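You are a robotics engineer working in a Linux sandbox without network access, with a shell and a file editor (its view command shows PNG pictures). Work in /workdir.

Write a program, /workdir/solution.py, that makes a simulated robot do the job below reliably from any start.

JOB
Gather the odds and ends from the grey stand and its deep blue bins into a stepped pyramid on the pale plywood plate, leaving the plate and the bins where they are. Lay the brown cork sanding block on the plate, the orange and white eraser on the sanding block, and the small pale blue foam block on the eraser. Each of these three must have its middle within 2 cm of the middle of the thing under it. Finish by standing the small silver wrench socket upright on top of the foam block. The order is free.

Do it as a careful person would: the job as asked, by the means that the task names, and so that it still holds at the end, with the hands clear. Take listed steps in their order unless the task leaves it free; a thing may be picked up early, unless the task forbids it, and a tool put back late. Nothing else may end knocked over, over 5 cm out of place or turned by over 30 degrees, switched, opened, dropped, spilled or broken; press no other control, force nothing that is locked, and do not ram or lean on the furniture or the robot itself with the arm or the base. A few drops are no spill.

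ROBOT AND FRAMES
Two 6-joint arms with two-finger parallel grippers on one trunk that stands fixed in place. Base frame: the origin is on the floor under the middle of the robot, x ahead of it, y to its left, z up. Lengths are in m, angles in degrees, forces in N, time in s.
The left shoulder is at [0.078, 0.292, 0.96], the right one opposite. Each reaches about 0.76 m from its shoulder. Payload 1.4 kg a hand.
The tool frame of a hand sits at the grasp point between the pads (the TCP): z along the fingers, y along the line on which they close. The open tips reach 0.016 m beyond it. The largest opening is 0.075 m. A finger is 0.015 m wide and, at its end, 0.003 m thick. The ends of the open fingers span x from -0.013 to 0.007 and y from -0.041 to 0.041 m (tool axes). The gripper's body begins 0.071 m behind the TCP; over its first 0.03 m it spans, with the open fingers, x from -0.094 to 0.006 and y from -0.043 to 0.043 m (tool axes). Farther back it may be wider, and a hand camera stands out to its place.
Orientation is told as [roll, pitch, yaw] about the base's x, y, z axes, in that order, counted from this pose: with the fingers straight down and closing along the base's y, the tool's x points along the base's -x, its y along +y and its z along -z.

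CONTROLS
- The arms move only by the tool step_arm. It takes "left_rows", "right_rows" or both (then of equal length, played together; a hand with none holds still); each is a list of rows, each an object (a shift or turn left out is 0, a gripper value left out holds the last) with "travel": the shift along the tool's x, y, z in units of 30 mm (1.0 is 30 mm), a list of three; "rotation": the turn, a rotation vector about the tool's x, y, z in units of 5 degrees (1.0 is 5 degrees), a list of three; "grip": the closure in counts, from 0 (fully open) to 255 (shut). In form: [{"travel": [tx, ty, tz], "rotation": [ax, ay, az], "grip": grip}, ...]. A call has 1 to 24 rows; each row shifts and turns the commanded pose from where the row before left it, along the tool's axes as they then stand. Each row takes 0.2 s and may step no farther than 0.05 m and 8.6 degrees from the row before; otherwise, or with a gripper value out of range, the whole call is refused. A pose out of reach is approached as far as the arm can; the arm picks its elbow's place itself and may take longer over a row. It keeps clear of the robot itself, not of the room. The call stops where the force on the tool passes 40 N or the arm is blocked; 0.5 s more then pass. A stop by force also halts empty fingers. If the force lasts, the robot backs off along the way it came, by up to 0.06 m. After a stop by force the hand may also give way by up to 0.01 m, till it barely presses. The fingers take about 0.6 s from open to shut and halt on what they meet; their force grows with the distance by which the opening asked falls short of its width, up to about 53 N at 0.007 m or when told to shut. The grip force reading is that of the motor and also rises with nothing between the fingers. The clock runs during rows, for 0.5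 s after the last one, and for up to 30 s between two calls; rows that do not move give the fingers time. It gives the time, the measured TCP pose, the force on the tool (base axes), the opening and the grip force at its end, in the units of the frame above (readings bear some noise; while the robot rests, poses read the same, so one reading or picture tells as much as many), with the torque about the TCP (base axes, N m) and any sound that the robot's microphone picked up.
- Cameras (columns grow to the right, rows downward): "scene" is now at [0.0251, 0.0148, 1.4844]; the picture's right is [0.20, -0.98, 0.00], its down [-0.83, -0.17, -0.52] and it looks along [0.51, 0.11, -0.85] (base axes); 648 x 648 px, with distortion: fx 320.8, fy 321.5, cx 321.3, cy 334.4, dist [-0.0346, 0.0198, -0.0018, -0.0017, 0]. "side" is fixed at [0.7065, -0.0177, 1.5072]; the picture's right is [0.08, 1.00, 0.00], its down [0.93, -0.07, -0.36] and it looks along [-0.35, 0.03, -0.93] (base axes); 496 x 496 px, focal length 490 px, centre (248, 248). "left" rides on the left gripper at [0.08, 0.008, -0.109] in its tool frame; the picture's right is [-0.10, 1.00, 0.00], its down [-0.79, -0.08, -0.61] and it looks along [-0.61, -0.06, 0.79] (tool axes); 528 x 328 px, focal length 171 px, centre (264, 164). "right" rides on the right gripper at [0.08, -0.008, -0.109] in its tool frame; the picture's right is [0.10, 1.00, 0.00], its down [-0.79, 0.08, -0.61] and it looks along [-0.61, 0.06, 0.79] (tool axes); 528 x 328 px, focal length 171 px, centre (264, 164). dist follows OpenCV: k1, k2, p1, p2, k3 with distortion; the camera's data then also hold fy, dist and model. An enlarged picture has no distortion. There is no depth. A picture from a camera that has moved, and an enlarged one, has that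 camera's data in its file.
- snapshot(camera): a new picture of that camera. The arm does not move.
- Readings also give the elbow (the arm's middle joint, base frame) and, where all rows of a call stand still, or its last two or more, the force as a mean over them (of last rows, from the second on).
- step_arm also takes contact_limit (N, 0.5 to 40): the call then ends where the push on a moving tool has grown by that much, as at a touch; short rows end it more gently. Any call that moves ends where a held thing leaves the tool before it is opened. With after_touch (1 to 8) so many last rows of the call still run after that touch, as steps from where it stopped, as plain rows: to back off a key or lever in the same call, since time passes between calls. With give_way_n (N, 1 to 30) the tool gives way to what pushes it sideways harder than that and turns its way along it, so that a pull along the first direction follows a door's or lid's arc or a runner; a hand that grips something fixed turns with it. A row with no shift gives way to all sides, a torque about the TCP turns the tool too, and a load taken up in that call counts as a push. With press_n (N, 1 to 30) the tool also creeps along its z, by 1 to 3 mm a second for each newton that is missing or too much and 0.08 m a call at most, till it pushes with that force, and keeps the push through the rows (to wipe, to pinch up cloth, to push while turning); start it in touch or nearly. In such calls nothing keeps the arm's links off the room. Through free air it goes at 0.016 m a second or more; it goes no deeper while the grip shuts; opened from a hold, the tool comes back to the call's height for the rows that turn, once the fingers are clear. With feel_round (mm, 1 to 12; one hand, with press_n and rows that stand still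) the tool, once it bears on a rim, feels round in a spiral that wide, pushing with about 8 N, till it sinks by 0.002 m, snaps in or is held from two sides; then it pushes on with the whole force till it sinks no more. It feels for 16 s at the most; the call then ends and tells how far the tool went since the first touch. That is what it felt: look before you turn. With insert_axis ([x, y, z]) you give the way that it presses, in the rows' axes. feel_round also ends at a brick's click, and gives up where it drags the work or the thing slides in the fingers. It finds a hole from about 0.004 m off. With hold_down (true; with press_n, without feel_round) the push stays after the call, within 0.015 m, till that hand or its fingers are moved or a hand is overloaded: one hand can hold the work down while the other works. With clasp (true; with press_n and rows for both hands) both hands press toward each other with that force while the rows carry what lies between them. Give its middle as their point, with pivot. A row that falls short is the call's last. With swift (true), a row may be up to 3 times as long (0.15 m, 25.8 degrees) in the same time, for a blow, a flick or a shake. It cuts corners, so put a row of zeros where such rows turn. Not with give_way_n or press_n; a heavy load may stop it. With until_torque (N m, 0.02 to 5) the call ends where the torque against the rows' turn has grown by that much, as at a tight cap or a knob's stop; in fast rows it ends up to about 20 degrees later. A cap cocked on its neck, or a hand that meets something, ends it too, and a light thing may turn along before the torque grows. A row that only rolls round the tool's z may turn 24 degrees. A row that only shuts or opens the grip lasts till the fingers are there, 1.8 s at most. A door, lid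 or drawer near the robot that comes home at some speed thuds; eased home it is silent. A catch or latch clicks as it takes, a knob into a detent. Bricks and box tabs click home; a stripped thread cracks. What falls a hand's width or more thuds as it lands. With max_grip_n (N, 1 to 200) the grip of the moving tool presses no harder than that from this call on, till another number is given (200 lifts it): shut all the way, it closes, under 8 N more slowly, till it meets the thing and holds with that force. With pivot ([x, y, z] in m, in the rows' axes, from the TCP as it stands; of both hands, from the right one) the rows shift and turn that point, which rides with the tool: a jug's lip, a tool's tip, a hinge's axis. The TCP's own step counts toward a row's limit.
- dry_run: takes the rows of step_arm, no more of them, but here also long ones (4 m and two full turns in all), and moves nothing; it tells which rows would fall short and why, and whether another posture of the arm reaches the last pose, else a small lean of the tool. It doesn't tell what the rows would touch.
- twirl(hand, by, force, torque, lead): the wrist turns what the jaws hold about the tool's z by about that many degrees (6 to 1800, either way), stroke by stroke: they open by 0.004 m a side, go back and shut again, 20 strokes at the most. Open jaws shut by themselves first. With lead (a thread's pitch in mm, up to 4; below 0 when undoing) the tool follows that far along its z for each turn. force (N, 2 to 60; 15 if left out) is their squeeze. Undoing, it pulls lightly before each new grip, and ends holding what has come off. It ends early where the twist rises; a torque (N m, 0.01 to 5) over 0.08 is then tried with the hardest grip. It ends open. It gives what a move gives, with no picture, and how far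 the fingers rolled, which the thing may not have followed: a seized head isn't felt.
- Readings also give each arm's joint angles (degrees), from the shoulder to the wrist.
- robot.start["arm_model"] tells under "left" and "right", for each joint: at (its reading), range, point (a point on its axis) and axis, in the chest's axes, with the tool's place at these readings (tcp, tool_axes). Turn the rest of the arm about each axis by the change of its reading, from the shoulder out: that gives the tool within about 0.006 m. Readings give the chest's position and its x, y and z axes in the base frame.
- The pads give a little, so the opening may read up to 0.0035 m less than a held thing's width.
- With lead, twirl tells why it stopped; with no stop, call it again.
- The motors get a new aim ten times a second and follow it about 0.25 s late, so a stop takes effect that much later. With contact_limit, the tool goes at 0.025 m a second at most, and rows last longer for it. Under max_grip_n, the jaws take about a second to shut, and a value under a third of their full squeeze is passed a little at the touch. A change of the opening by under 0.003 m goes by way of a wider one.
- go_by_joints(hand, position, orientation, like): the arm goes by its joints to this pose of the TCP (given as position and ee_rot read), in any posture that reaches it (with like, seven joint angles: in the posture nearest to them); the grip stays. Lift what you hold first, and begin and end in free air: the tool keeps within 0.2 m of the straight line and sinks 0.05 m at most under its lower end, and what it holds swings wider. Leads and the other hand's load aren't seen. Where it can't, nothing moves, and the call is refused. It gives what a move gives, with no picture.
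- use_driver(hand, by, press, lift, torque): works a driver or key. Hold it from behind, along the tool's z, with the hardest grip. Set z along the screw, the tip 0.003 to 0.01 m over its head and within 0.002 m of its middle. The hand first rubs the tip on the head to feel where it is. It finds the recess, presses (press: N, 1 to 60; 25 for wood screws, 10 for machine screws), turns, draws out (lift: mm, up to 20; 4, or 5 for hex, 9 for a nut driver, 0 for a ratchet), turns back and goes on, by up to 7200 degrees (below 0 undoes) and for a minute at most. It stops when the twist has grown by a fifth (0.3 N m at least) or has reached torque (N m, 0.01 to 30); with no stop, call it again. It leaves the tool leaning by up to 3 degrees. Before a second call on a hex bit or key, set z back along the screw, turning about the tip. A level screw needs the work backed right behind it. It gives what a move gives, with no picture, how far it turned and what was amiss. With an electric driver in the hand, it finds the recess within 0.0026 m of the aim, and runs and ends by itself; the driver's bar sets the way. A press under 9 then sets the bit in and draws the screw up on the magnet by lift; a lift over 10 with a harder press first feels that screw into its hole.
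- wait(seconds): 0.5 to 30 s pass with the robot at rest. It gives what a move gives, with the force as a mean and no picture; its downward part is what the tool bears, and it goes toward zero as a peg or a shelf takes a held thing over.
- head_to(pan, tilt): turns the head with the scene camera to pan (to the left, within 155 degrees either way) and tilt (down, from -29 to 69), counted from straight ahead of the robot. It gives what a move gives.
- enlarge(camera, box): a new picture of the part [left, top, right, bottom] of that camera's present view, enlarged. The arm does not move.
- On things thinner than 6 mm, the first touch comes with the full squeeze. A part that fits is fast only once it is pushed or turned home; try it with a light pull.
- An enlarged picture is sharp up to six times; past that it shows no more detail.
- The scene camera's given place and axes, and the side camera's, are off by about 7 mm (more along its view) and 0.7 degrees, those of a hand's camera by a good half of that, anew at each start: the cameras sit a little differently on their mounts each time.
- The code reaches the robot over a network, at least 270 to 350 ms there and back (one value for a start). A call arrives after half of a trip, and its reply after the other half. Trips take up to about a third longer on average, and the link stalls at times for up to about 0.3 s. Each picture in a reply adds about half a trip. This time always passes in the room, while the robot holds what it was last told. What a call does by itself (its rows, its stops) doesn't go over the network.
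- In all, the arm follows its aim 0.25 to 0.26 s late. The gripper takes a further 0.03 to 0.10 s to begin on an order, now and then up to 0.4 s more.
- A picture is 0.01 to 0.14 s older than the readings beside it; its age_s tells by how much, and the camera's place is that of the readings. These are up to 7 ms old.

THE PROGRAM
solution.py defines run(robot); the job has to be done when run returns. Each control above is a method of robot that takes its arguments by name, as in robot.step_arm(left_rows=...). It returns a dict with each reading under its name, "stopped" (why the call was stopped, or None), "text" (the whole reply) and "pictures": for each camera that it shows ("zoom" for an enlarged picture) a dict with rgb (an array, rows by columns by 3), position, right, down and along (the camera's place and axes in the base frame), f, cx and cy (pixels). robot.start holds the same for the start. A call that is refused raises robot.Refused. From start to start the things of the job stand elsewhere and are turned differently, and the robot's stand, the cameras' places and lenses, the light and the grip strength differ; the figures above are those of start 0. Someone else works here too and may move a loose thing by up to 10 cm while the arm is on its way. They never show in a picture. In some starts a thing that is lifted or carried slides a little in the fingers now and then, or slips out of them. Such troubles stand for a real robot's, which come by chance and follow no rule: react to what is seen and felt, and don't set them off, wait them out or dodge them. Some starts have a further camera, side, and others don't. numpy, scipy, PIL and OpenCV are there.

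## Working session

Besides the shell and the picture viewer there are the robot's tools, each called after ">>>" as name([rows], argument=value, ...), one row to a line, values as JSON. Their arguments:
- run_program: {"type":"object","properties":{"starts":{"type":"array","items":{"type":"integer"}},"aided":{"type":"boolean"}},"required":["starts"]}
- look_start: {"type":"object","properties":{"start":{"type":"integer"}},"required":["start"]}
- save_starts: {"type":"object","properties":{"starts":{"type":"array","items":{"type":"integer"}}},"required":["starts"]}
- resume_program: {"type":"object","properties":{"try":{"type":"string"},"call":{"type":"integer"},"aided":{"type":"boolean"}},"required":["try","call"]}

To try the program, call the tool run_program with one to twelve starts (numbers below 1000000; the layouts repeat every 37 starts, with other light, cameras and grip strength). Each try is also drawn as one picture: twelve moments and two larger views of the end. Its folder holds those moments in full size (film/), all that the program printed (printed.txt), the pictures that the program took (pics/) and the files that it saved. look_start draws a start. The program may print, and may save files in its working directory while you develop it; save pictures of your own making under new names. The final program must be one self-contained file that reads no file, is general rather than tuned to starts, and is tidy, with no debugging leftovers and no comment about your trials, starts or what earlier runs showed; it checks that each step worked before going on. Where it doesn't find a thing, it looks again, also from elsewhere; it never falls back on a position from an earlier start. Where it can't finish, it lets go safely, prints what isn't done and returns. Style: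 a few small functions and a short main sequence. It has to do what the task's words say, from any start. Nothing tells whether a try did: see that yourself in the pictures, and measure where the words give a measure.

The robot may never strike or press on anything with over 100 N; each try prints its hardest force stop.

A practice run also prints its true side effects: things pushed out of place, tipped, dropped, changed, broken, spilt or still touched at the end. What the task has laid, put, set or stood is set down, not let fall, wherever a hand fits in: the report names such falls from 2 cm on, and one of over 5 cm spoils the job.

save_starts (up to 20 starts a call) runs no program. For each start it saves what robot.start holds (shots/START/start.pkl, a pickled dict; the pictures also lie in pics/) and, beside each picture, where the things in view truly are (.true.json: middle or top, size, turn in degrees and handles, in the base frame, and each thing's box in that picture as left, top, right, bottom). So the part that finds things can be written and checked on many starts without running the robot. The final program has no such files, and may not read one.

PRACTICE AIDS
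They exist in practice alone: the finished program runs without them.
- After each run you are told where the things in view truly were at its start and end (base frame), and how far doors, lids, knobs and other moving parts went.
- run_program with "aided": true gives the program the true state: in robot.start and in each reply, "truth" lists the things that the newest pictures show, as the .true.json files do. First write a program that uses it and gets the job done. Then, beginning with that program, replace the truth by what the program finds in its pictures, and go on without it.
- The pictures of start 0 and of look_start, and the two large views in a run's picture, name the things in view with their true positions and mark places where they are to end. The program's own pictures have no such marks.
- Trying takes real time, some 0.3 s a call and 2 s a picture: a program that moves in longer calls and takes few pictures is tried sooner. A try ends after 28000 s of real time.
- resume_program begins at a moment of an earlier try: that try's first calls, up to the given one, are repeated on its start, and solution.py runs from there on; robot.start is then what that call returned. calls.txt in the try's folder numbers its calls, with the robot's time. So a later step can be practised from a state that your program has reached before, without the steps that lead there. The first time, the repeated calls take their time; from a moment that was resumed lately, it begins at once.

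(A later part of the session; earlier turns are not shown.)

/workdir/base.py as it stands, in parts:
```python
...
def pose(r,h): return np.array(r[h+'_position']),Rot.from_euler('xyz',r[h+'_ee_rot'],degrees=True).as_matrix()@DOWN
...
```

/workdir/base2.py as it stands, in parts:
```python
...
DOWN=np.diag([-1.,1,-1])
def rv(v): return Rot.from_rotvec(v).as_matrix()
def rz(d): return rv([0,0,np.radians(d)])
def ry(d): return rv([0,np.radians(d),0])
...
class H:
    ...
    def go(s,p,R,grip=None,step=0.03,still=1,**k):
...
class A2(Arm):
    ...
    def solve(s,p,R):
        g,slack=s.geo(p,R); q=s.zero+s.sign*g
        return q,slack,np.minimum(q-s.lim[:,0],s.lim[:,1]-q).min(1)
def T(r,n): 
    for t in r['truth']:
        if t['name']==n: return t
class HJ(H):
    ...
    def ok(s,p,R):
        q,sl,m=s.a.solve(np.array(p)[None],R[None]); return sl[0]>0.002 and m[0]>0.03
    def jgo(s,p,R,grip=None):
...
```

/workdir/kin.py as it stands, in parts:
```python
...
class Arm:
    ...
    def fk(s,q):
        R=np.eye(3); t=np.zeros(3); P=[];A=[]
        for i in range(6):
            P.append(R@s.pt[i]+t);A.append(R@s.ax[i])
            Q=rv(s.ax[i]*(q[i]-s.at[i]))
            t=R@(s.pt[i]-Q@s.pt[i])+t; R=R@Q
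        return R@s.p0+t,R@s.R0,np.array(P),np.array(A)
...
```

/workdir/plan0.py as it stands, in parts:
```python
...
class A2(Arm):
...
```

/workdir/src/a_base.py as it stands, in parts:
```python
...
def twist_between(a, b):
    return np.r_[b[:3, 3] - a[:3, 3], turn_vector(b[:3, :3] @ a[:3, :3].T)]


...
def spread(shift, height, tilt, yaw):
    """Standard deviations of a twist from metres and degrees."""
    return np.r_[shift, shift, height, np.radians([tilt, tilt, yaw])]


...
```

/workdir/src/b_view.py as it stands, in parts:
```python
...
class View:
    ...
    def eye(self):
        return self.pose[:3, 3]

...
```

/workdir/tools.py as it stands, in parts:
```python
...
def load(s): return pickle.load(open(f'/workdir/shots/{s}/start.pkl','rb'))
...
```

```bash
cd /workdir && cat plan0.py kin.py tools.py base2.py solution.py
```

```text
from tools import *; from kin import *
class A2(Arm):
    def __init__(s,start,hand):
        super().__init__(start,hand)
        P,A=s.pt,s.ax
        s.base=np.r_[P[0][:2],P[1][2]]; s.off=np.linalg.norm((P[1]-P[0])[:2])
        s.l1=np.linalg.norm(P[2]-P[1]); s.l2=np.linalg.norm(P[3]-P[2])
        W=P[4]+A[4]*((P[5]-P[4])@A[4]); s.l3=np.linalg.norm(W-P[3]); s.W=s.R0.T@(W-s.p0)
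        s.zero=0; s.sign=np.ones(6)
        g,_=s.geo(s.p0[None],s.R0[None])
        for i in range(6):
            q=s.at.copy(); q[i]+=0.05; p,R,_,_=s.fk(q); s.sign[i]=np.sign(s.geo(p[None],R[None])[0][0,i]-g[0,i])
        s.zero=s.at-s.sign*g[0]
    def geo(s,p,R):
        W=p+R@s.W-s.base; a1=np.arctan2(W[:,1],W[:,0])
        u=np.c_[np.cos(a1),np.sin(a1),0*a1]; n=np.c_[-np.sin(a1),np.cos(a1),0*a1]
        z=R[:,:,2]; zu=(z*u).sum(1); zn=(z*n).sum(1); el=np.arctan2(z[:,2],zu)
        r=np.hypot(W[:,0],W[:,1])-s.off-s.l3*np.cos(el); h=W[:,2]-s.l3*np.sin(el); D=np.hypot(r,h)
        bend=np.arccos(np.clip((D**2-s.l1**2-s.l2**2)/(2*s.l1*s.l2),-1,1))
        a2=np.arctan2(h,r)+np.arctan2(s.l2*np.sin(bend),s.l1+s.l2*np.cos(bend))
        a5v=np.cross(n,z)
        a6=np.arctan2((a5v*R[:,:,1]).sum(1),(a5v*R[:,:,0]).sum(1))
        return np.c_[a1,a2,bend,el-(a2-bend),np.arcsin(zn),a6],s.l1+s.l2-D
    def solve(s,p,R):
        g,slack=s.geo(p,R); q=s.zero+s.sign*g
        return q,slack,np.minimum(q-s.lim[:,0],s.lim[:,1]-q).min(1)
def line(a,b,d=0.005):
    a,b=np.array(a,float),np.array(b,float); return np.linspace(a,b,int(np.linalg.norm(b-a)/d)+2)
def hand_points(w,side):
    L=[(0.016,-.010,.003,.003),(0,-.021,.004,.007),(-.02,-.035,.005,.012),(-.04,-.055,.006,.018),(-.06,-.094,.007,.026),(-.075,-.094,.007,.026)]
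    P=[]
    for s in (1,-1):
        for a,b in zip(L,L[1:]):
            for k in (1,2):
                P.append(line([a[k],s*(w/2+a[3]),a[0]],[b[k],s*(w/2+b[3]),b[0]]))
        P.append(line([-.094,s*(w/2+.026),-.06],[.007,s*(w/2+.026),-.06]))
        P.append(line([-.094,s*.043,-.095],[.006,s*.043,-.095]))
        P.append([[x,s*w/2,.016] for x in (-.01,.003)])
        P.append(line([-.044,s*.031,-.095],[-.044,s*.031,-.2]))
    for x in (-.094,.007):
        P.append(line([x,-w/2-.026,-.065],[x,w/2+.026,-.065]))
    P.append(line([-.09,0,-.09],[-.09,0,-.125]))
    for dy in (-.006,.006): P.append(line([-.014,dy,-.113],[.08,side*.008+dy,-.113]))
    P.append([[.087+dx,side*.008+dy,-.118+dz] for dy in(-.011,.011) for dx,dz in ((.0145,.002),(-.0145,-.002),(-.002,.0145),(.002,-.0145))])
    return np.vstack(P)
def bin_boxes(c,yaw):
    B=[([-.075,-.1175,0],[-.072,.1175,.125]),([.072,-.1175,0],[.075,.1175,.125]),([-.075,-.1175,0],[.075,-.1145,.125]),([-.075,-.1175,.11],[.075,-.107,.125]),([-.075,.1145,0],[.075,.1175,.0625])]
    R=rz(yaw+180); o=np.r_[c[:2],0.6]
    return [(o+R@((np.array(a)+b)/2),R,(np.array(b)-a)/2) for a,b in B]
def clear(p,R,pts,boxes):
    X=(p[:,None]+np.einsum('nij,kj->nki',R,pts)).astype(np.float32); out=np.full(len(p),1.)
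    for c,Q,h in boxes:
        d=np.abs((X-c.astype(np.float32))@Q.astype(np.float32))-h.astype(np.float32)
        out=np.minimum(out,(np.linalg.norm(np.maximum(d,0),axis=2)+np.minimum(d.max(2),0)).min(1))
    return out
if __name__=='__main__':
  np.set_printoptions(precision=3,suppress=True,linewidth=200)
  a=A2(load(0),'left'); print(a.l1,a.l2,a.l3,a.W,a.off,a.sign,np.degrees(a.zero))
  q=np.radians([-20,60,120,10,120,-70]); p,R,_,_=a.fk(q); print(np.degrees(a.solve(p[None],R[None])[0]))
  import itertools
  for s in [0,1,2,7,9,11,17,25,32,36]:
    d=load(s);T=truth(s)
    boxes=sum([bin_boxes(np.array(T[n]['centre']),T[n]['yaw']) for n in ('tubing bin','spares bin')],[])
    for n in ['eraser','foam offcut']:
        t=T[n]; res=[]
        for h in ['left','right']:
            a=A2(d,h)
            for k in range(4):
                wd=t['size'][1] if k%2==0 else t['size'][0]; ln=t['size'][0] if k%2==0 else t['size'][1]
                w=min(.075,wd+.014)
                G=np.array(list(itertools.product([-10,0,10],range(-30,31,3),range(-18,19,3),np.linspace(-1,1,5)*(ln/2-.006),[-.003,0,.003])))
                Y=Rot.from_euler('z',(t['yaw']+180+90*k+G[:,0])[:,None],degrees=True).as_matrix()
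                R=Y@Rot.from_euler('XY',np.c_[G[:,2],-G[:,1]],degrees=True).as_matrix()@DOWN
                tip=np.array(t['centre'])+np.einsum('nij,nj->ni',Y,np.c_[G[:,3],G[:,4],0*G[:,3]]); tip[:,2]=.604+max(.003,t['size'][2]-.013)+np.abs(np.sin(np.radians(G[:,2])))*w/4
                p=tip-R@np.array([-.003,0,.014])
                q,sl,m=a.solve(p,R); ok=(sl>0.002)&(m>0.03)
                if ok.any():
                    c=clear(p[ok],R[ok],hand_points(w,1 if h=='left' else -1),boxes); sc=np.minimum(c,.012)-1e-4*np.abs(G[ok][:,[0,2]]).sum(1)-2e-5*np.abs(G[ok,1]); i=sc.argmax()
                    if c[i]>-0.001: res.append(f'{h[0]}{k} c={c[i]*1000:.1f} {G[ok][i]}')
        print(s,n[:4],' | '.join(res))
import numpy as np
from scipy.spatial.transform import Rotation as Rot
DOWN=np.diag([-1.,1,-1])
def rv(v): return Rot.from_rotvec(v).as_matrix()
def rz(d): return rv([0,0,np.radians(d)])
def ry(d): return rv([0,np.radians(d),0])
def rx(d): return rv([np.radians(d),0,0])
class Arm:
    def __init__(s,start,hand):
        m=start['arm_model'][hand]; idx=[0,1,3,4,5,6]
        C=np.array(start['chest axes']).T; c=np.array(start['chest position'])
        s.at=np.radians(np.array(m['at'])[idx]); s.lim=np.radians(np.array(m['range'])[idx])
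        s.pt=np.array(m['point'])[idx]@C.T+c; s.ax=np.array(m['axis'])[idx]@C.T
        s.ax/=np.linalg.norm(s.ax,axis=1)[:,None]
        s.p0=C@np.array(m['tcp'])+c; s.R0=C@np.array(m['tool_axes']).T
    def fk(s,q):
        R=np.eye(3); t=np.zeros(3); P=[];A=[]
        for i in range(6):
            P.append(R@s.pt[i]+t);A.append(R@s.ax[i])
            Q=rv(s.ax[i]*(q[i]-s.at[i]))
            t=R@(s.pt[i]-Q@s.pt[i])+t; R=R@Q
        return R@s.p0+t,R@s.R0,np.array(P),np.array(A)
    def ik(s,p,R,q=None):
        q=s.at.copy() if q is None else q.copy()
        for i in range(60):
            p1,R1,P,A=s.fk(q)
            e=np.r_[p-p1,0.2*Rot.from_matrix(R@R1.T).as_rotvec()]
            if np.linalg.norm(e)<1e-4: break
            J=np.vstack([np.cross(A,p1-P).T,0.2*A.T])
            dq=np.linalg.solve(J.T@J+1e-4*np.eye(6),J.T@e)
            dq*=min(1,0.5/np.abs(dq).max())
            q=np.clip(q+dq,s.lim[:,0],s.lim[:,1])
        return q,np.linalg.norm(e)
import pickle, json, numpy as np, cv2, glob, os
def load(s): return pickle.load(open(f'/workdir/shots/{s}/start.pkl','rb'))
def truth(s):
    out={}
    for f in glob.glob(f'/workdir/shots/{s}/pics/*.true.json'):
        for t in json.load(open(f))['things']: out[t['name']]=t
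    return out
def sheet(ims,cols,name,size=None):
    if size: ims=[cv2.resize(i,size,interpolation=cv2.INTER_AREA if i.shape[1]>size[0] else cv2.INTER_CUBIC) for i in ims]
    h=max(i.shape[0] for i in ims); w=max(i.shape[1] for i in ims)
    rows=(len(ims)+cols-1)//cols
    S=np.zeros((rows*h,cols*w,3),np.uint8)
    for k,i in enumerate(ims):
        S[k//cols*h:k//cols*h+i.shape[0],k%cols*w:k%cols*w+i.shape[1]]=i
    cv2.imwrite(name,S[...,::-1])
import numpy as np, pickle, time
from scipy.spatial.transform import Rotation as Rot
np.set_printoptions(precision=4,suppress=True,linewidth=200)
DOWN=np.diag([-1.,1,-1])
def rv(v): return Rot.from_rotvec(v).as_matrix()
def rz(d): return rv([0,0,np.radians(d)])
def ry(d): return rv([0,np.radians(d),0])
def rx(d): return rv([np.radians(d),0,0])
def pose(r,h): return np.array(r[h+'_position']),Rot.from_euler('xyz',r[h+'_ee_rot'],degrees=True).as_matrix()@DOWN
class H:
    def __init__(s,robot,h):
        s.robot=robot;s.h=h;s.r=robot.start;s.p,s.R=pose(s.r,h)
    def go(s,p,R,grip=None,step=0.03,still=1,**k):
        p=np.array(p,float)
        w=Rot.from_matrix(s.R.T@R).as_rotvec()
        n=max(1,int(np.ceil(max(np.linalg.norm(p-s.p)/step,np.degrees(np.linalg.norm(w))/7))))
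        rows=[];Rc=s.R
        for i in range(n):
            row=dict(travel=list(Rc.T@(p-s.p)/n/0.03),rotation=list(np.degrees(w)/n/5))
            if grip is not None: row['grip']=grip
            rows.append(row);Rc=Rc@rv(w/n)
        rows+=[{}]*still
        for i in range(0,len(rows),24):
            s.r=s.robot.step_arm(**{s.h+'_rows':rows[i:i+24]},**k)
        s.p,s.R=p,R
        pm,Rm=pose(s.r,s.h)
        print(s.h,'cmd',p,'err mm',(pm-p)*1000,'rot',np.degrees(Rot.from_matrix(Rm@R.T).as_rotvec()).round(1),'F',s.r[s.h+'_contact_force'],'q',s.r[s.h+'_joint angles'],s.r['stopped'],s.r['t'],list(s.r.get('pictures',{})))
        return s.r
LOG=[]
def keep(tag,r):
    LOG.append((tag,r)); pickle.dump(LOG,open('log.pkl','wb'))
class Arm:
    def __init__(s,start,hand):
        m=start['arm_model'][hand]; idx=[0,1,3,4,5,6]
        C=np.array(start['chest axes']).T; c=np.array(start['chest position'])
        s.at=np.radians(np.array(m['at'])[idx]); s.lim=np.radians(np.array(m['range'])[idx])
        s.pt=np.array(m['point'])[idx]@C.T+c; s.ax=np.array(m['axis'])[idx]@C.T
        s.ax/=np.linalg.norm(s.ax,axis=1)[:,None]
        s.p0=C@np.array(m['tcp'])+c; s.R0=C@np.array(m['tool_axes']).T
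    def fk(s,q):
        R=np.eye(3); t=np.zeros(3); P=[];A=[]
        for i in range(6):
            P.append(R@s.pt[i]+t);A.append(R@s.ax[i])
            Q=rv(s.ax[i]*(q[i]-s.at[i]))
            t=R@(s.pt[i]-Q@s.pt[i])+t; R=R@Q
        return R@s.p0+t,R@s.R0,np.array(P),np.array(A)
    def ik(s,p,R,q=None):
        q=s.at.copy() if q is None else q.copy()
        for i in range(60):
            p1,R1,P,A=s.fk(q)
            e=np.r_[p-p1,0.2*Rot.from_matrix(R@R1.T).as_rotvec()]
            if np.linalg.norm(e)<1e-4: break
            J=np.vstack([np.cross(A,p1-P).T,0.2*A.T])
            dq=np.linalg.solve(J.T@J+1e-4*np.eye(6),J.T@e)
            dq*=min(1,0.5/np.abs(dq).max())
            q=np.clip(q+dq,s.lim[:,0],s.lim[:,1])
        return q,np.linalg.norm(e)
class A2(Arm):
    def __init__(s,start,hand):
        super().__init__(start,hand)
        P,A=s.pt,s.ax
        s.base=np.r_[P[0][:2],P[1][2]]; s.off=np.linalg.norm((P[1]-P[0])[:2])
        s.l1=np.linalg.norm(P[2]-P[1]); s.l2=np.linalg.norm(P[3]-P[2])
        W=P[4]+A[4]*((P[5]-P[4])@A[4]); s.l3=np.linalg.norm(W-P[3]); s.W=s.R0.T@(W-s.p0)
        s.zero=0; s.sign=np.ones(6)
        g,_=s.geo(s.p0[None],s.R0[None])
        for i in range(6):
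            q=s.at.copy(); q[i]+=0.05; p,R,_,_=s.fk(q); s.sign[i]=np.sign(s.geo(p[None],R[None])[0][0,i]-g[0,i])
        s.zero=s.at-s.sign*g[0]
    def geo(s,p,R):
        W=p+R@s.W-s.base; a1=np.arctan2(W[:,1],W[:,0])
        u=np.c_[np.cos(a1),np.sin(a1),0*a1]; n=np.c_[-np.sin(a1),np.cos(a1),0*a1]
        z=R[:,:,2]; zu=(z*u).sum(1); zn=(z*n).sum(1); el=np.arctan2(z[:,2],zu)
        r=np.hypot(W[:,0],W[:,1])-s.off-s.l3*np.cos(el); h=W[:,2]-s.l3*np.sin(el); D=np.hypot(r,h)
        bend=np.arccos(np.clip((D**2-s.l1**2-s.l2**2)/(2*s.l1*s.l2),-1,1))
        a2=np.arctan2(h,r)+np.arctan2(s.l2*np.sin(bend),s.l1+s.l2*np.cos(bend))
        a5v=np.cross(n,z)
        a6=np.arctan2((a5v*R[:,:,1]).sum(1),(a5v*R[:,:,0]).sum(1))
        return np.c_[a1,a2,bend,el-(a2-bend),np.arcsin(zn),a6],s.l1+s.l2-D
    def solve(s,p,R):
        g,slack=s.geo(p,R); q=s.zero+s.sign*g
        return q,slack,np.minimum(q-s.lim[:,0],s.lim[:,1]-q).min(1)
def T(r,n): 
    for t in r['truth']:
        if t['name']==n: return t
class HJ(H):
    def __init__(s,robot,h):
        super().__init__(robot,h); s.a=A2(robot.start,h)
    def ok(s,p,R):
        q,sl,m=s.a.solve(np.array(p)[None],R[None]); return sl[0]>0.002 and m[0]>0.03
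    def jgo(s,p,R,grip=None):
        q0=s.a.solve(s.p[None],s.R[None])[0][0]; q1=s.a.solve(np.array(p)[None],R[None])[0][0]
        n=2
        while True:
            P=[(s.p,s.R)]+[s.a.fk(q0+(q1-q0)*k/n)[:2] for k in range(1,n)]+[(np.array(p),R)]
            rows=[dict(travel=list(a[1].T@(b[0]-a[0])/0.03),rotation=list(np.degrees(Rot.from_matrix(a[1].T@b[1]).as_rotvec())/5)) for a,b in zip(P,P[1:])]
            if max(np.linalg.norm(r['travel']) for r in rows)<1.3 and max(np.linalg.norm(r['rotation']) for r in rows)<1.6: break
            n+=1
        if grip is not None: rows[0]['grip']=grip
        rows+=[{}]
        for i in range(0,len(rows),24): s.r=s.robot.step_arm(**{s.h+'_rows':rows[i:i+24]})
        s.p,s.R=np.array(p),R
        pm,Rm=pose(s.r,s.h); print(s.h,'jgo',s.p,(pm-s.p)*1000,s.r['stopped'])
        return s.r
import numpy as np, pickle, time
from scipy.spatial.transform import Rotation as Rot
np.set_printoptions(precision=4,suppress=True,linewidth=200)
DOWN=np.diag([-1.,1,-1])
def rv(v): return Rot.from_rotvec(v).as_matrix()
def rz(d): return rv([0,0,np.radians(d)])
def ry(d): return rv([0,np.radians(d),0])
def rx(d): return rv([np.radians(d),0,0])
def pose(r,h): return np.array(r[h+'_position']),Rot.from_euler('xyz',r[h+'_ee_rot'],degrees=True).as_matrix()@DOWN
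class H:
    def __init__(s,robot,h):
        s.robot=robot;s.h=h;s.r=robot.start;s.p,s.R=pose(s.r,h)
    def go(s,p,R,grip=None,step=0.03,still=1,**k):
        p=np.array(p,float)
        w=Rot.from_matrix(s.R.T@R).as_rotvec()
        n=max(1,int(np.ceil(max(np.linalg.norm(p-s.p)/step,np.degrees(np.linalg.norm(w))/7))))
        rows=[];Rc=s.R
        for i in range(n):
            row=dict(travel=list(Rc.T@(p-s.p)/n/0.03),rotation=list(np.degrees(w)/n/5))
            if grip is not None: row['grip']=grip
            rows.append(row);Rc=Rc@rv(w/n)
        rows+=[{}]*still
        for i in range(0,len(rows),24):
            s.r=s.robot.step_arm(**{s.h+'_rows':rows[i:i+24]},**k)
        s.p,s.R=p,R
        pm,Rm=pose(s.r,s.h)

        return s.r
LOG=[]
def keep(tag,r):
    LOG.append((tag,r)); pickle.dump(LOG,open('log.pkl','wb'))
class Arm:
    def __init__(s,start,hand):
        m=start['arm_model'][hand]; idx=[0,1,3,4,5,6]
        C=np.array(start['chest axes']).T; c=np.array(start['chest position'])
        s.at=np.radians(np.array(m['at'])[idx]); s.lim=np.radians(np.array(m['range'])[idx])
        s.pt=np.array(m['point'])[idx]@C.T+c; s.ax=np.array(m['axis'])[idx]@C.T
        s.ax/=np.linalg.norm(s.ax,axis=1)[:,None]
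        s.p0=C@np.array(m['tcp'])+c; s.R0=C@np.array(m['tool_axes']).T
    def fk(s,q):
        R=np.eye(3); t=np.zeros(3); P=[];A=[]
        for i in range(6):
            P.append(R@s.pt[i]+t);A.append(R@s.ax[i])
            Q=rv(s.ax[i]*(q[i]-s.at[i]))
            t=R@(s.pt[i]-Q@s.pt[i])+t; R=R@Q
        return R@s.p0+t,R@s.R0,np.array(P),np.array(A)
    def ik(s,p,R,q=None):
        q=s.at.copy() if q is None else q.copy()
        for i in range(60):
            p1,R1,P,A=s.fk(q)
            e=np.r_[p-p1,0.2*Rot.from_matrix(R@R1.T).as_rotvec()]
            if np.linalg.norm(e)<1e-4: break
            J=np.vstack([np.cross(A,p1-P).T,0.2*A.T])
            dq=np.linalg.solve(J.T@J+1e-4*np.eye(6),J.T@e)
            dq*=min(1,0.5/np.abs(dq).max())
            q=np.clip(q+dq,s.lim[:,0],s.lim[:,1])
        return q,np.linalg.norm(e)
class A2(Arm):
    def __init__(s,start,hand):
        super().__init__(start,hand)
        P,A=s.pt,s.ax
        s.base=np.r_[P[0][:2],P[1][2]]; s.off=np.linalg.norm((P[1]-P[0])[:2])
        s.l1=np.linalg.norm(P[2]-P[1]); s.l2=np.linalg.norm(P[3]-P[2])
        W=P[4]+A[4]*((P[5]-P[4])@A[4]); s.l3=np.linalg.norm(W-P[3]); s.W=s.R0.T@(W-s.p0)
        s.zero=0; s.sign=np.ones(6)
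        g,_=s.geo(s.p0[None],s.R0[None])
        for i in range(6):
            q=s.at.copy(); q[i]+=0.05; p,R,_,_=s.fk(q); s.sign[i]=np.sign(s.geo(p[None],R[None])[0][0,i]-g[0,i])
        s.zero=s.at-s.sign*g[0]
    def geo(s,p,R):
        W=p+R@s.W-s.base; a1=np.arctan2(W[:,1],W[:,0])
        u=np.c_[np.cos(a1),np.sin(a1),0*a1]; n=np.c_[-np.sin(a1),np.cos(a1),0*a1]
        z=R[:,:,2]; zu=(z*u).sum(1); zn=(z*n).sum(1); el=np.arctan2(z[:,2],zu)
        r=np.hypot(W[:,0],W[:,1])-s.off-s.l3*np.cos(el); h=W[:,2]-s.l3*np.sin(el); D=np.hypot(r,h)
        bend=np.arccos(np.clip((D**2-s.l1**2-s.l2**2)/(2*s.l1*s.l2),-1,1))
        a2=np.arctan2(h,r)+np.arctan2(s.l2*np.sin(bend),s.l1+s.l2*np.cos(bend))
        a5v=np.cross(n,z)
        a6=np.arctan2((a5v*R[:,:,1]).sum(1),(a5v*R[:,:,0]).sum(1))
        return np.c_[a1,a2,bend,el-(a2-bend),np.arcsin(zn),a6],s.l1+s.l2-D
    def solve(s,p,R):
        g,slack=s.geo(p,R); q=s.zero+s.sign*g
        return q,slack,np.minimum(q-s.lim[:,0],s.lim[:,1]-q).min(1)
def T(r,n): 
    for t in r['truth']:
        if t['name']==n: return t
class HJ(H):
    def __init__(s,robot,h):
        super().__init__(robot,h); s.a=A2(robot.start,h)
    def ok(s,p,R):
        q,sl,m=s.a.solve(np.array(p)[None],R[None]); return sl[0]>0.002 and m[0]>0.03
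    def jgo(s,p,R,grip=None):
        q0=s.a.solve(s.p[None],s.R[None])[0][0]; q1=s.a.solve(np.array(p)[None],R[None])[0][0]
        n=2
        while True:
            P=[(s.p,s.R)]+[s.a.fk(q0+(q1-q0)*k/n)[:2] for k in range(1,n)]+[(np.array(p),R)]
            rows=[dict(travel=list(a[1].T@(b[0]-a[0])/0.03),rotation=list(np.degrees(Rot.from_matrix(a[1].T@b[1]).as_rotvec())/5)) for a,b in zip(P,P[1:])]
            if max(np.linalg.norm(r['travel']) for r in rows)<1.3 and max(np.linalg.norm(r['rotation']) for r in rows)<1.6: break
            n+=1
        if grip is not None: rows[0]['grip']=grip
        rows+=[{}]
        for i in range(0,len(rows),24): s.r=s.robot.step_arm(**{s.h+'_rows':rows[i:i+24]})
        s.p,s.R=np.array(p),R
        if s.r['stopped']: print(s.r['stopped'])
        return s.r
def run(robot):
    t0=time.time()
    A={h:HJ(robot,h) for h in ('left','right')}
    keep('start',robot.start)
    def park(h):
        a=A[h]; a.go(np.r_[a.p[:2],max(a.p[2],0.93)],a.R); a.jgo([0.34,0.3 if h=='left' else -0.3,1.08],ry(-40)@DOWN)
    park('left');park('right')
    r=robot.snapshot(camera='scene'); keep('scene',r); p=r['pictures']['scene']
    TT={t['name']:t for t in robot.start['truth']+r['truth']}
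    X=np.array([TT[n]['centre'] for n in ['sanding block','plywood hatch blank','wrench socket','eraser','foam offcut']])
    c=(X-p['position'])@np.array([p['right'],p['down'],p['along']]).T; uv=c[:,:2]/c[:,2:]*p['f']+[p['cx'],p['cy']]
    m=(uv.max(0)+uv.min(0))/2
    keep('zoom',robot.enlarge(camera='scene',box=[int(m[0]-125),int(m[1]-115),int(m[0]+105),int(m[1]+115)]))
    keep('zoom_s',robot.enlarge(camera='scene',box=[int(uv[2,0]-54),int(uv[2,1]-54),int(uv[2,0]+54),int(uv[2,1]+54)]))
    rng=np.random.default_rng(int(TT['sanding block']['centre'][0]*1000))
    for h in A:
        a=A[h]
        for n in ['plywood hatch blank','sanding block','wrench socket','eraser','foam offcut','plywood hatch blank','wrench socket']:
            c=np.array(TT[n]['centre'])
            for k in range(300):
                R=rz(rng.uniform(-140,140))@ry(-rng.uniform(-10,45 if n=='sanding block' else 20))@DOWN
                z=0.78 if n in('eraser','foam offcut') else 0.70
                p=np.r_[c[:2]+rng.uniform(-.02,.02,2),z]
                pts=p+np.array([[.1,0,-.116],[-.09,.06,-.06],[-.09,-.06,-.06],[0,.06,-.06],[0,-.06,-.06]])@R.T
                if a.ok(p,R) and a.ok(p+[0,0,.12],R) and pts[:,2].min()>0.735 and pts[:,1].max()<0.39 and (pts[:,1].min()>-0.31 or TT['eraser']['yaw']==135): break
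            else: continue
            a.jgo(p+[0,0,.12],R); a.go(p,R)
            keep('hand',(h,n,a.r,robot.snapshot(camera=h)))
            a.go(p+[0,0,.12],R,still=0)
        park(h)
    print('real',time.time()-t0)
```

```bash
cd /workdir && cat > t2.py <<'EOF'
import pickle,sys
exec(open('src/a_base.py').read()+open('src/b_view.py').read())
from kin import Arm
np.set_printoptions(precision=1,suppress=True,linewidth=200)
D=pickle.load(open('cal.pkl','rb'))
G={}
for s,h,r,P0,P,C,st in D: G.setdefault((s,h),[]).append((r,P0,P,C,st))
for (s,h),L in G.items():
    a=Arm(L[0][4],h)
    Hs=[];ys=[];Cs=[]
    for r,P0,P,C,st in L:
        q=np.radians(np.array(r[h+'_joint angles'])[[0,1,3,4,5,6]])
        p,R,PP,A=a.fk(q)
        J=np.vstack([np.cross(A,P0[:3,3]-PP).T,A.T])
        M=np.kron(np.eye(2),R)
        Hs.append(np.hstack([J,M])); ys.append(twist_between(P0,P)); Cs.append(C+np.diag(spread(.001,.001,.2,.2)**2))
    pri=np.r_[np.radians([1,1,1.5,2,2,2]),[.003]*3,np.radians([.4]*3)]
    w=np.ones(len(L))
    for it in range(5):
        I=np.diag(pri**-2.);b=0
        for H,y,C,k in zip(Hs,ys,Cs,w): W=k*np.linalg.inv(C); I=I+H.T@W@H; b=b+H.T@W@y
        x=np.linalg.solve(I,b)
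        chi=np.array([(y-H@x)@np.linalg.inv(C)@(y-H@x) for H,y,C in zip(Hs,ys,Cs)]); w=1/(1+chi/20)
    print(s,h,'dq',np.degrees(x[:6]),'mount',x[6:9]*1000,np.degrees(x[9:]))
    for H,y,c,l in zip(Hs,ys,chi,L):
        e=y-H@x; print('    ',e[:3]*1000,np.degrees(e[3:]),round(c),np.array(l[0][h+'_joint angles'])[[0,1,3,4,5,6]].round())
EOF
python t2.py
```

```text
1 left dq [-0.5  2.2 -3.4  3.7  1.4 -0.6] mount [-4.2 -1.3 -0. ] [0.1 0.1 0.1]
     [1.8 1.2 1.1] [ 0.4  0.3 -0.1] 8 [31. 78. 40. 60. 91. 65.]
     [ 0.5 -4.7 -0.3] [-0.3 -0.1 -0.1] 20 [ 6. 49. 80. 53. 89. 16.]
     [ 6.5 -2.3 -0.8] [0.5 1.  0.1] 27 [ 33.  72.  51.  57.  72. -95.]
1 right dq [-0.8  1.2 -1.2  1.7  0.2  2.4] mount [-2.9  0.4 -1.7] [-0.1 -0.   0.1]
     [ 0.7 -2.7 -1.2] [-0.4  0.4  0.3] 13 [37. 71. 54. 38. 97. 27.]
     [-10.4   9.3   0.1] [-0.6  0.1 -2. ] 115 [24. 82. 37. 26. 84. -9.]
     [-0.5 -0.6  1.9] [ 0.9 -0.6  0.8] 23 [ 16.  77.  42.  55. 104.  69.]
     [ 3.7 -0.1 -0.7] [-0.6  0.5 -0. ] 7 [30. 78. 43. 59. 87. 99.]
     [ 3.1  0.4 -0.9] [ 0.3  0.5 -0.2] 6 [ 22.  77.  47.  55.  99. -95.]
2 left dq [-1.2  2.  -1.5  4.4 -0.1 -1.7] mount [-8.7  1.9  2. ] [-0.2  0.5 -0. ]
     [1.9 2.4 0.5] [-0.2  0.1  0.3] 7 [24. 38. 98. 36. 89. -7.]
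     [ 0.5 -7.7  0.4] [-0.2  0.2 -0.2] 42 [17. 63. 57. 42. 93.  9.]
     [1.9 0.7 0.4] [ 0.4  0.4 -0.3] 6 [41. 76. 45. 43. 98. 26.]
2 right dq [ 0.2 -1.2  3.5 -4.5 -0.2  0.7] mount [ 0.1  2.9 -4.6] [-0.2 -0.2 -0.1]
     [-3.  -0.7 -1.9] [ 0.1 -0.5 -0.1] 5 [22. 70. 59. 52. 87. 57.]
     [-11.6   0.5   2.1] [-0.2 -0.3 -0. ] 73 [ 15.  81.  39.  27.  82. -13.]
     [ 1.6  0.  -0.2] [ 0.2 -0.1 -0.2] 3 [ 22.  57.  84.  26. 103.  45.]
     [-1.9 -1.8  0.5] [ 0.3 -0.3 -0.2] 3 [22. 71. 56. 53. 91. 87.]
     [-1.2 -0.2  0.2] [ 0.1 -0.4  0.2] 4 [ 24.  54.  90.  35.  79. -89.]
7 right dq [-0.2 -1.2  2.5 -4.2 -0.3  1.7] mount [2.6 3.5 0.4] [ 0.5 -0.6 -0.1]
     [-1.6  0.1 -1. ] [ 0.3 -0.3 -0.1] 4 [ 12.  46. 110.  25.  91. -27.]
     [-6.1  3.5  3. ] [-0.7 -0.3  0.2] 39 [ -28.   72.   56.   62.   58. -107.]
     [ 1.2 -4.6  0.1] [-0.2 -0.2 -0.3] 23 [ -9.  38. 130.  14.  89.  14.]
     [-5.1 -1.7 -0.9] [ 0.4  0.3 -0.1] 28 [29. 56. 65. 45. 98. 33.]
     [-11.5  -2.4  -0.5] [-0.2  0.2 -0.1] 103 [ 11.  61.  58.  46.  82. -25.]
     [ 0.8 -0.6  0.3] [ 0.  -0.1  0.1] 1 [  4.  40. 121.  10.  91.   7.]
     [ 0.8  1.8 -1.7] [-0.3 -0.6  0.1] 10 [  2.  34. 136.   4.  84. -43.]
10 left dq [-0.8  1.2 -1.8  2.6 -0.7  0.7] mount [ 3.9  3.8 -9.5] [ 0.2  0.1 -0.2]
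     [ 0.4 -0.5  1.2] [-0.1 -0.2  0.1] 3 [19. 62. 77. 42. 85. 76.]
     [ 1.1 -0.7 -1.9] [ 0.1  1.  -0.2] 10 [28. 79. 45. 21. 87. -3.]
     [ 3.2 -1.4  0.9] [-0.1 -0.  -0.2] 8 [  0.  49.  82.  56.  94. -28.]
     [-0.6  2.4 -0.3] [ 0.2 -0.1  0. ] 5 [26. 63. 71. 37. 92. 12.]
10 right dq [-1.2  1.4 -2.1  5.3  1.1  0.9] mount [-8.4  2.6  0.8] [ 0.2 -0.2 -0. ]
     [10.1 -7.8 -1.6] [-1.2  0.9 -0.2] 159 [47. 73. 50. 36. 91.  4.]
     [1.5 1.2 0.5] [0.1 0.2 0.2] 2 [ 27.  64.  69.  34. 100.  40.]
     [ 0.6  0.6 -1. ] [-0.5  0.4 -0.2] 4 [ 41.  79.  40.  58.  86. 112.]
     [1.2 1.2 1.5] [0.1 0.1 0.1] 3 [26. 68. 62. 39. 99. 40.]
13 left dq [ 0.7 -0.1  0.2 -0.2  2.7 -0.2] mount [ 3.4 -2.8 -2.7] [-0.1  0.2  0.1]
     [0.2 1.2 0.7] [-0.1  0.   0.1] 1 [ 30.  65.  67.  46. 104.  86.]
     [-1.6 -0.6  0.7] [ 0.2 -0.3  0. ] 2 [ 30.  78.  43.  33.  64. -44.]
     [4.3 2.9 5.3] [0.6 0.1 0.2] 11 [ 55.  57.  84.  37.  76. -82.]
     [ 0.1 -2.   1. ] [-0.  -0.1 -0.1] 4 [ 13.  28. 116.  31. 103.  69.]
     [-0.6 -3.3 -0.2] [-0.4 -0.2 -0.1] 13 [ 12.  57.  63.  57.  80. -77.]
     [-8.   9.7 14.2] [ 0.7 -1.5  3. ] 118 [ 27.  64.  68.  36.  78. -49.]
     [-0.1 -0.1 -2.7] [ 0.4 -0.5 -0.1] 6 [ 58.  64.  70.  44.  89. -28.]
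13 right dq [ 0.4  0.1  1.2 -2.8 -0.2 -1.4] mount [-3.4 -1.8 -2.4] [ 0.3 -0.   0. ]
     [-1.8  0.6 -0.6] [-0.5 -0.1 -0.3] 6 [40. 73. 51. 37. 90.  1.]
     [-1.1  0.   1.7] [-0.1 -0.3 -0. ] 4 [26. 66. 68. 16. 86. -8.]
     [ 1.2 -3.7 -1.5] [ 0.9 -0.3  1.1] 23 [ 39.  43. 115.  18.  97.  60.]
     [-0.1 -1.3 -0.4] [ 0.3  0.2 -0.1] 2 [ 32.  80.  41.  58.  85. 111.]
     [-0.7  2.  -2.4] [ 0.2 -0.3 -0.6] 6 [ 41.  44. 112.  15.  86. -22.]
```

View /workdir/pics/a.png

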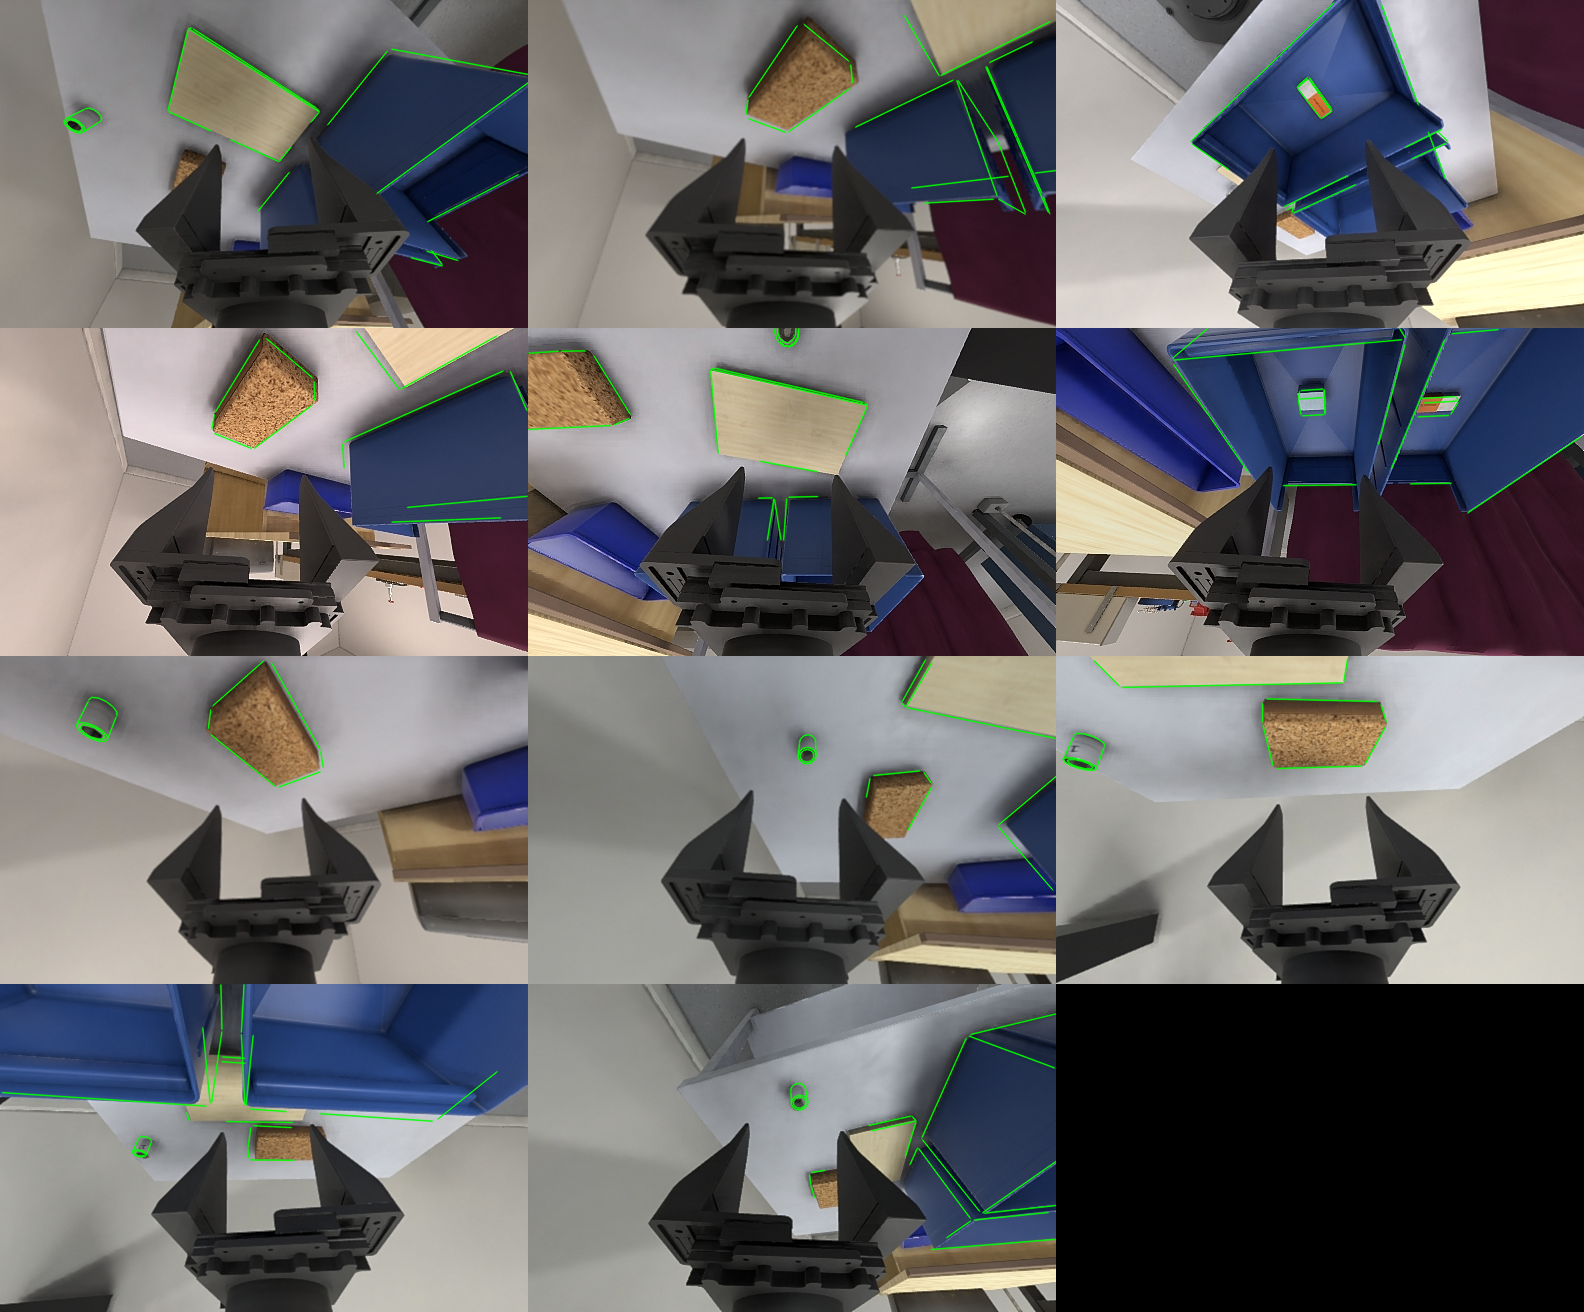

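```bash
cd /workdir && cp solution.py collect6.py && cat base2.py > solution.py && cat >> solution.py <<'EOF'
import builtins
def run(robot):
    global print
    print=lambda *a,**k: None
    rng=np.random.default_rng(1)
    h='left'; a=HJ(robot,h); out=[]
    a.go(np.r_[a.p[:2],0.9],a.R)
    for c,R in [([.42,.15,.84],rz(60)@DOWN),([.6,.1,.83],ry(-30)@DOWN)]:
        a.jgo(c,R); out.append((a.p,a.R,a.r))
        for k in range(22):
            sc=[.02,.008,.003][k%3]
            p=a.p+rng.normal(size=3)*sc*.7-0.4*(a.p-c)*(k%3==0)
            Q=rv(rng.normal(size=3)*sc*1.5)@(R if k%3==0 else a.R)
            if not a.ok(p,Q): continue
            a.go(p,Q,still=k%2,step=.015); out.append((a.p,a.R,a.r))
            if k%7==0:
                a.r=robot.wait(seconds=1.0); out.append((a.p,a.R,a.r))
    pickle.dump((robot.start['arm_model'],out),open('fr.pkl','wb'))
EOF
```

```text
(no output)
```

>>> run_program(starts=[0,2], aided=true)

```text
start 0: the program ran to its end; ended at 75 s after 55 calls; force stops 0; side effects: none; picture: runs/007_start0/film.png
truly, at the start (base frame, m): sanding block middle [0.672, -0.068, 0.615], turned 180.0 degrees; plywood hatch blank middle [0.51, -0.127, 0.606], turned -9.0 degrees; eraser middle [0.387, 0.151, 0.61], turned 180.0 degrees; foam offcut middle [0.557, 0.131, 0.615], turned 180.0 degrees; wrench socket middle [0.355, -0.141, 0.614], turned -18.0 degrees; tubing bin middle [0.387, 0.151, 0.662], turned 180.0 degrees; spares bin middle [0.557, 0.151, 0.662], turned 180.0 degrees; maroon dust sheet middle [0.297, 0.501, 0.67], its own corners [[0.621, 0.532, 0.372], [-0.008, 0.516, 0.382], [-0.042, 0.474, 0.484], [0.616, 0.474, 0.492]], 7% lying open
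truly, at the end (base frame, m): sanding block middle [0.672, -0.068, 0.615], turned 180.0 degrees; plywood hatch blank middle [0.51, -0.127, 0.606], turned -9.0 degrees; eraser middle [0.387, 0.151, 0.61], turned 180.0 degrees; foam offcut middle [0.557, 0.131, 0.615], turned 180.0 degrees; wrench socket middle [0.355, -0.141, 0.614], turned -18.0 degrees; spares bin middle [0.557, 0.151, 0.662], turned 180.0 degrees; tubing bin middle [0.387, 0.151, 0.662], turned 180.0 degrees; blue parts bin middle [0.786, 0.156, 0.637], turned -169.0 degrees; spanner middle [0.788, 0.141, 0.608], turned -92.0 degrees

start 2: the program ran to its end; ended at 75 s after 55 calls; force stops 0; side effects: none; picture: runs/007_start2/film.png
truly, at the start (base frame, m): sanding block middle [0.672, -0.116, 0.615], turned 180.0 degrees; plywood hatch blank middle [0.491, -0.07, 0.606], turned 180.0 degrees; eraser middle [0.417, 0.15, 0.61], turned 180.0 degrees; foam offcut middle [0.587, 0.13, 0.615], turned 180.0 degrees; wrench socket middle [0.473, -0.144, 0.614], turned 142.0 degrees; tubing bin middle [0.417, 0.15, 0.662], turned 180.0 degrees; spares bin middle [0.587, 0.15, 0.662], turned 180.0 degrees; maroon dust sheet middle [0.296, 0.452, 0.67], its own corners [[0.617, 0.488, 0.369], [-0.013, 0.471, 0.393], [-0.036, 0.441, 0.467], [0.619, 0.422, 0.493]], 8% lying open
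truly, at the end (base frame, m): sanding block middle [0.672, -0.116, 0.615], turned 180.0 degrees; plywood hatch blank middle [0.491, -0.07, 0.606], turned 180.0 degrees; eraser middle [0.417, 0.15, 0.61], turned 180.0 degrees; foam offcut middle [0.587, 0.13, 0.615], turned 180.0 degrees; wrench socket middle [0.473, -0.144, 0.614], turned 142.0 degrees; spares bin middle [0.587, 0.15, 0.662], turned 180.0 degrees; tubing bin middle [0.417, 0.15, 0.662], turned 180.0 degrees; blue parts bin middle [0.817, 0.155, 0.637], turned -169.0 degrees; spanner middle [0.819, 0.14, 0.608], turned -92.0 degrees
```

```bash
cd /workdir && cat > t3.py <<'EOF'
import pickle
from plan0 import *
from base import pose
np.set_printoptions(precision=2,suppress=True,linewidth=200)
for s in [0,2]:
    m,out=pickle.load(open(f'runs/007_start{s}/fr.pkl','rb')); a=A2(load(s),'left'); last=None; rows=[]
    for p,R,r in out:
        qc=np.degrees(a.solve(p[None],R[None])[0][0]); pm,Rm=pose(r,'left'); qm=np.degrees(a.solve(pm[None],Rm[None])[0][0])
        if last is not None:
            rows.append((qc-last[0],qm-last[1],qc-qm))
            if s==0 and len(rows)<22: print('dcmd',qc-last[0],'dmeas',qm-last[1],'lag',qc-qm,((p-pm)*1000).round(1))
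        last=qc,qm
    rows=np.array(rows)
    for j in range(6):
        mv=rows[:,1,j]; lag=rows[:,2,j]
        f=lambda k: (lag[k].mean().round(2),lag[k].std().round(2),k.sum())
        print(s,j,'up',*f(mv>0.25),'down',*f(mv<-0.25),'still',lag[np.abs(mv)<0.1].min().round(2),lag[np.abs(mv)<0.1].max().round(2))
EOF
python t3.py
```

```text
dcmd [-2.85  0.83 -1.93  2.08 -2.55 -2.11] dmeas [-2.72  0.87 -1.18  1.72 -2.11 -1.54] lag [-0.29  0.62 -0.69  0.23 -0.39 -0.22] [ 2.   0.4 -1. ]
dcmd [0. 0. 0. 0. 0. 0.] dmeas [ 0.02 -0.02 -0.01  0.    0.09  0.12] lag [-0.3   0.65 -0.68  0.23 -0.48 -0.34] [ 1.8  0.3 -1.1]
dcmd [-0.29 -0.95  1.01 -0.    0.19  0.09] dmeas [-0.27 -0.04  0.01  0.25 -0.04 -0.18] lag [-0.32 -0.27  0.33 -0.03 -0.25 -0.07] [-0.7  1.7  0.7]
dcmd [ 0.16 -0.17  0.49 -0.28  0.15  0.09] dmeas [ 0.03 -0.02  0.48 -0.17  0.08  0.02] lag [-0.19 -0.41  0.33 -0.14 -0.18 -0.  ] [-0.2  0.8  1.5]
dcmd [ 2.2  -0.85  1.74  0.04  1.13  2.86] dmeas [ 1.61 -0.74  2.34 -0.39  0.55  2.48] lag [ 0.4  -0.53 -0.26  0.29  0.39  0.38] [ 0.9 -1.9  4. ]
dcmd [ 2.01 -2.18  3.8  -1.61 -0.4   2.15] dmeas [ 2.14 -1.93  3.22 -1.03 -0.12  1.92] lag [ 0.27 -0.78  0.32 -0.29  0.12  0.6 ] [ 0.6 -1.7  3.3]
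dcmd [ 0.32  1.26 -1.88  0.93  0.43  0.51] dmeas [ 0.4   0.02 -0.88  0.34  0.49  0.64] lag [ 0.18  0.47 -0.69  0.3   0.06  0.47] [ 1.7 -1.7 -0.3]
dcmd [ 3.65 -1.77  1.87 -4.32  1.97  0.42] dmeas [ 3.73 -0.54  0.94 -3.7   1.94  0.66] lag [ 0.11 -0.77  0.24 -0.32  0.1   0.23] [ 1.3 -1.   3.8]
dcmd [ 0.78  0.45 -0.59  0.19  0.07  0.43] dmeas [ 0.68 -0.02  0.08 -0.35 -0.04  0.48] lag [ 0.2  -0.3  -0.43  0.22  0.2   0.18] [ 1.8 -1.6  3.4]
dcmd [0. 0. 0. 0. 0. 0.] dmeas [ 0.01  0.01 -0.06  0.05  0.    0.01] lag [ 0.2  -0.3  -0.36  0.17  0.2   0.18] [ 1.7 -1.5  3.2]
dcmd [-0.44  0.14 -0.35  0.29 -0.28 -0.56] dmeas [-0.17 -0.02 -0.08  0.09 -0.   -0.07] lag [-0.07 -0.15 -0.63  0.37 -0.08 -0.31] [ 2.3 -0.6  3.5]
dcmd [-0.72  2.67 -7.05  4.12  0.02  0.38] dmeas [-0.52  1.8  -7.05  4.12  0.02  0.06] lag [-0.28  0.72 -0.64  0.37 -0.08  0.01] [ 1.6  1.3 -2.1]
dcmd [-0.53  0.34  0.92 -1.41 -0.79 -0.82] dmeas [-0.6   0.27  0.04 -0.95 -0.44 -0.49] lag [-0.21  0.79  0.25 -0.09 -0.43 -0.32] [-2.3  1.2 -6. ]
dcmd [-0.26  0.55 -0.04 -0.19 -0.06 -0.33] dmeas [-0.28  0.22  0.66 -0.68  0.02 -0.28] lag [-0.19  1.12 -0.45  0.4  -0.51 -0.38] [-1.3  0.4 -5.3]
dcmd [-1.72 -2.3   3.15  0.89  1.77 -3.35] dmeas [-1.97 -0.26  2.5   1.23  0.67 -3.53] lag [ 0.06 -0.92  0.19  0.06  0.58 -0.2 ] [0.7 1.2 4.7]
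dcmd [ 0.6  -1.12  0.59 -0.5   0.49 -0.22] dmeas [ 0.31 -1.28  0.65 -0.49  0.75 -0.32] lag [ 0.36 -0.76  0.14  0.05  0.31 -0.11] [-0.3 -1.4  4.1]
dcmd [-0.31  0.45 -0.37  0.02 -0.04 -0.18] dmeas [-0.15 -0.04  0.13 -0.1  -0.   -0.25] lag [ 0.21 -0.27 -0.37  0.17  0.28 -0.04] [ 1.5 -1.1  3. ]
dcmd [0. 0. 0. 0. 0. 0.] dmeas [ 0.01  0.02 -0.05  0.04  0.    0.01] lag [ 0.2  -0.29 -0.31  0.14  0.28 -0.05] [ 1.4 -1.   2.9]
dcmd [-2.87  5.82 -7.48  4.35 -2.97 -3.5 ] dmeas [-2.6   4.51 -6.68  3.64 -2.37 -3.3 ] lag [-0.07  1.01 -1.11  0.84 -0.32 -0.25] [ 0.6 -0.6 -1.9]
dcmd [ 0.12  0.03  1.8  -2.21  0.33  0.72] dmeas [-0.06  0.47  0.09 -1.07 -0.06  0.15] lag [ 0.1   0.57  0.6  -0.29  0.06  0.32] [-3.3  0.3 -6.1]
dcmd [-0.1  -0.47  0.11  0.17  0.17 -0.49] dmeas [0.01 0.   0.2  0.06 0.19 0.01] lag [-0.01  0.1   0.51 -0.18  0.04 -0.17] [-2.4  0.9 -2.7]
0 0 up 0.28 0.09 13 down -0.18 0.12 12 still -0.3 0.42
0 1 up 0.88 0.27 14 down -0.95 0.27 15 still -1.0 0.65
0 2 up 0.11 0.39 20 down -0.76 0.36 16 still -0.68 0.6
0 3 up 0.37 0.31 14 down -0.16 0.3 25 still -0.45 0.41
0 4 up 0.36 0.15 14 down -0.29 0.13 7 still -0.51 0.38
0 5 up 0.4 0.13 12 down -0.24 0.1 15 still -0.44 0.56
2 0 up 0.24 0.08 13 down -0.21 0.11 10 still -0.3 0.35
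2 1 up 0.47 0.69 13 down -0.83 0.19 14 still -1.5 0.89
2 2 up 0.16 0.33 20 down -0.54 0.37 14 still -0.89 0.53
2 3 up 0.35 0.3 10 down -0.32 0.34 23 still -0.77 0.5
2 4 up 0.2 0.14 15 down -0.24 0.14 8 still -0.48 0.47
2 5 up 0.15 0.22 10 down -0.27 0.19 15 still -0.56 0.24
```

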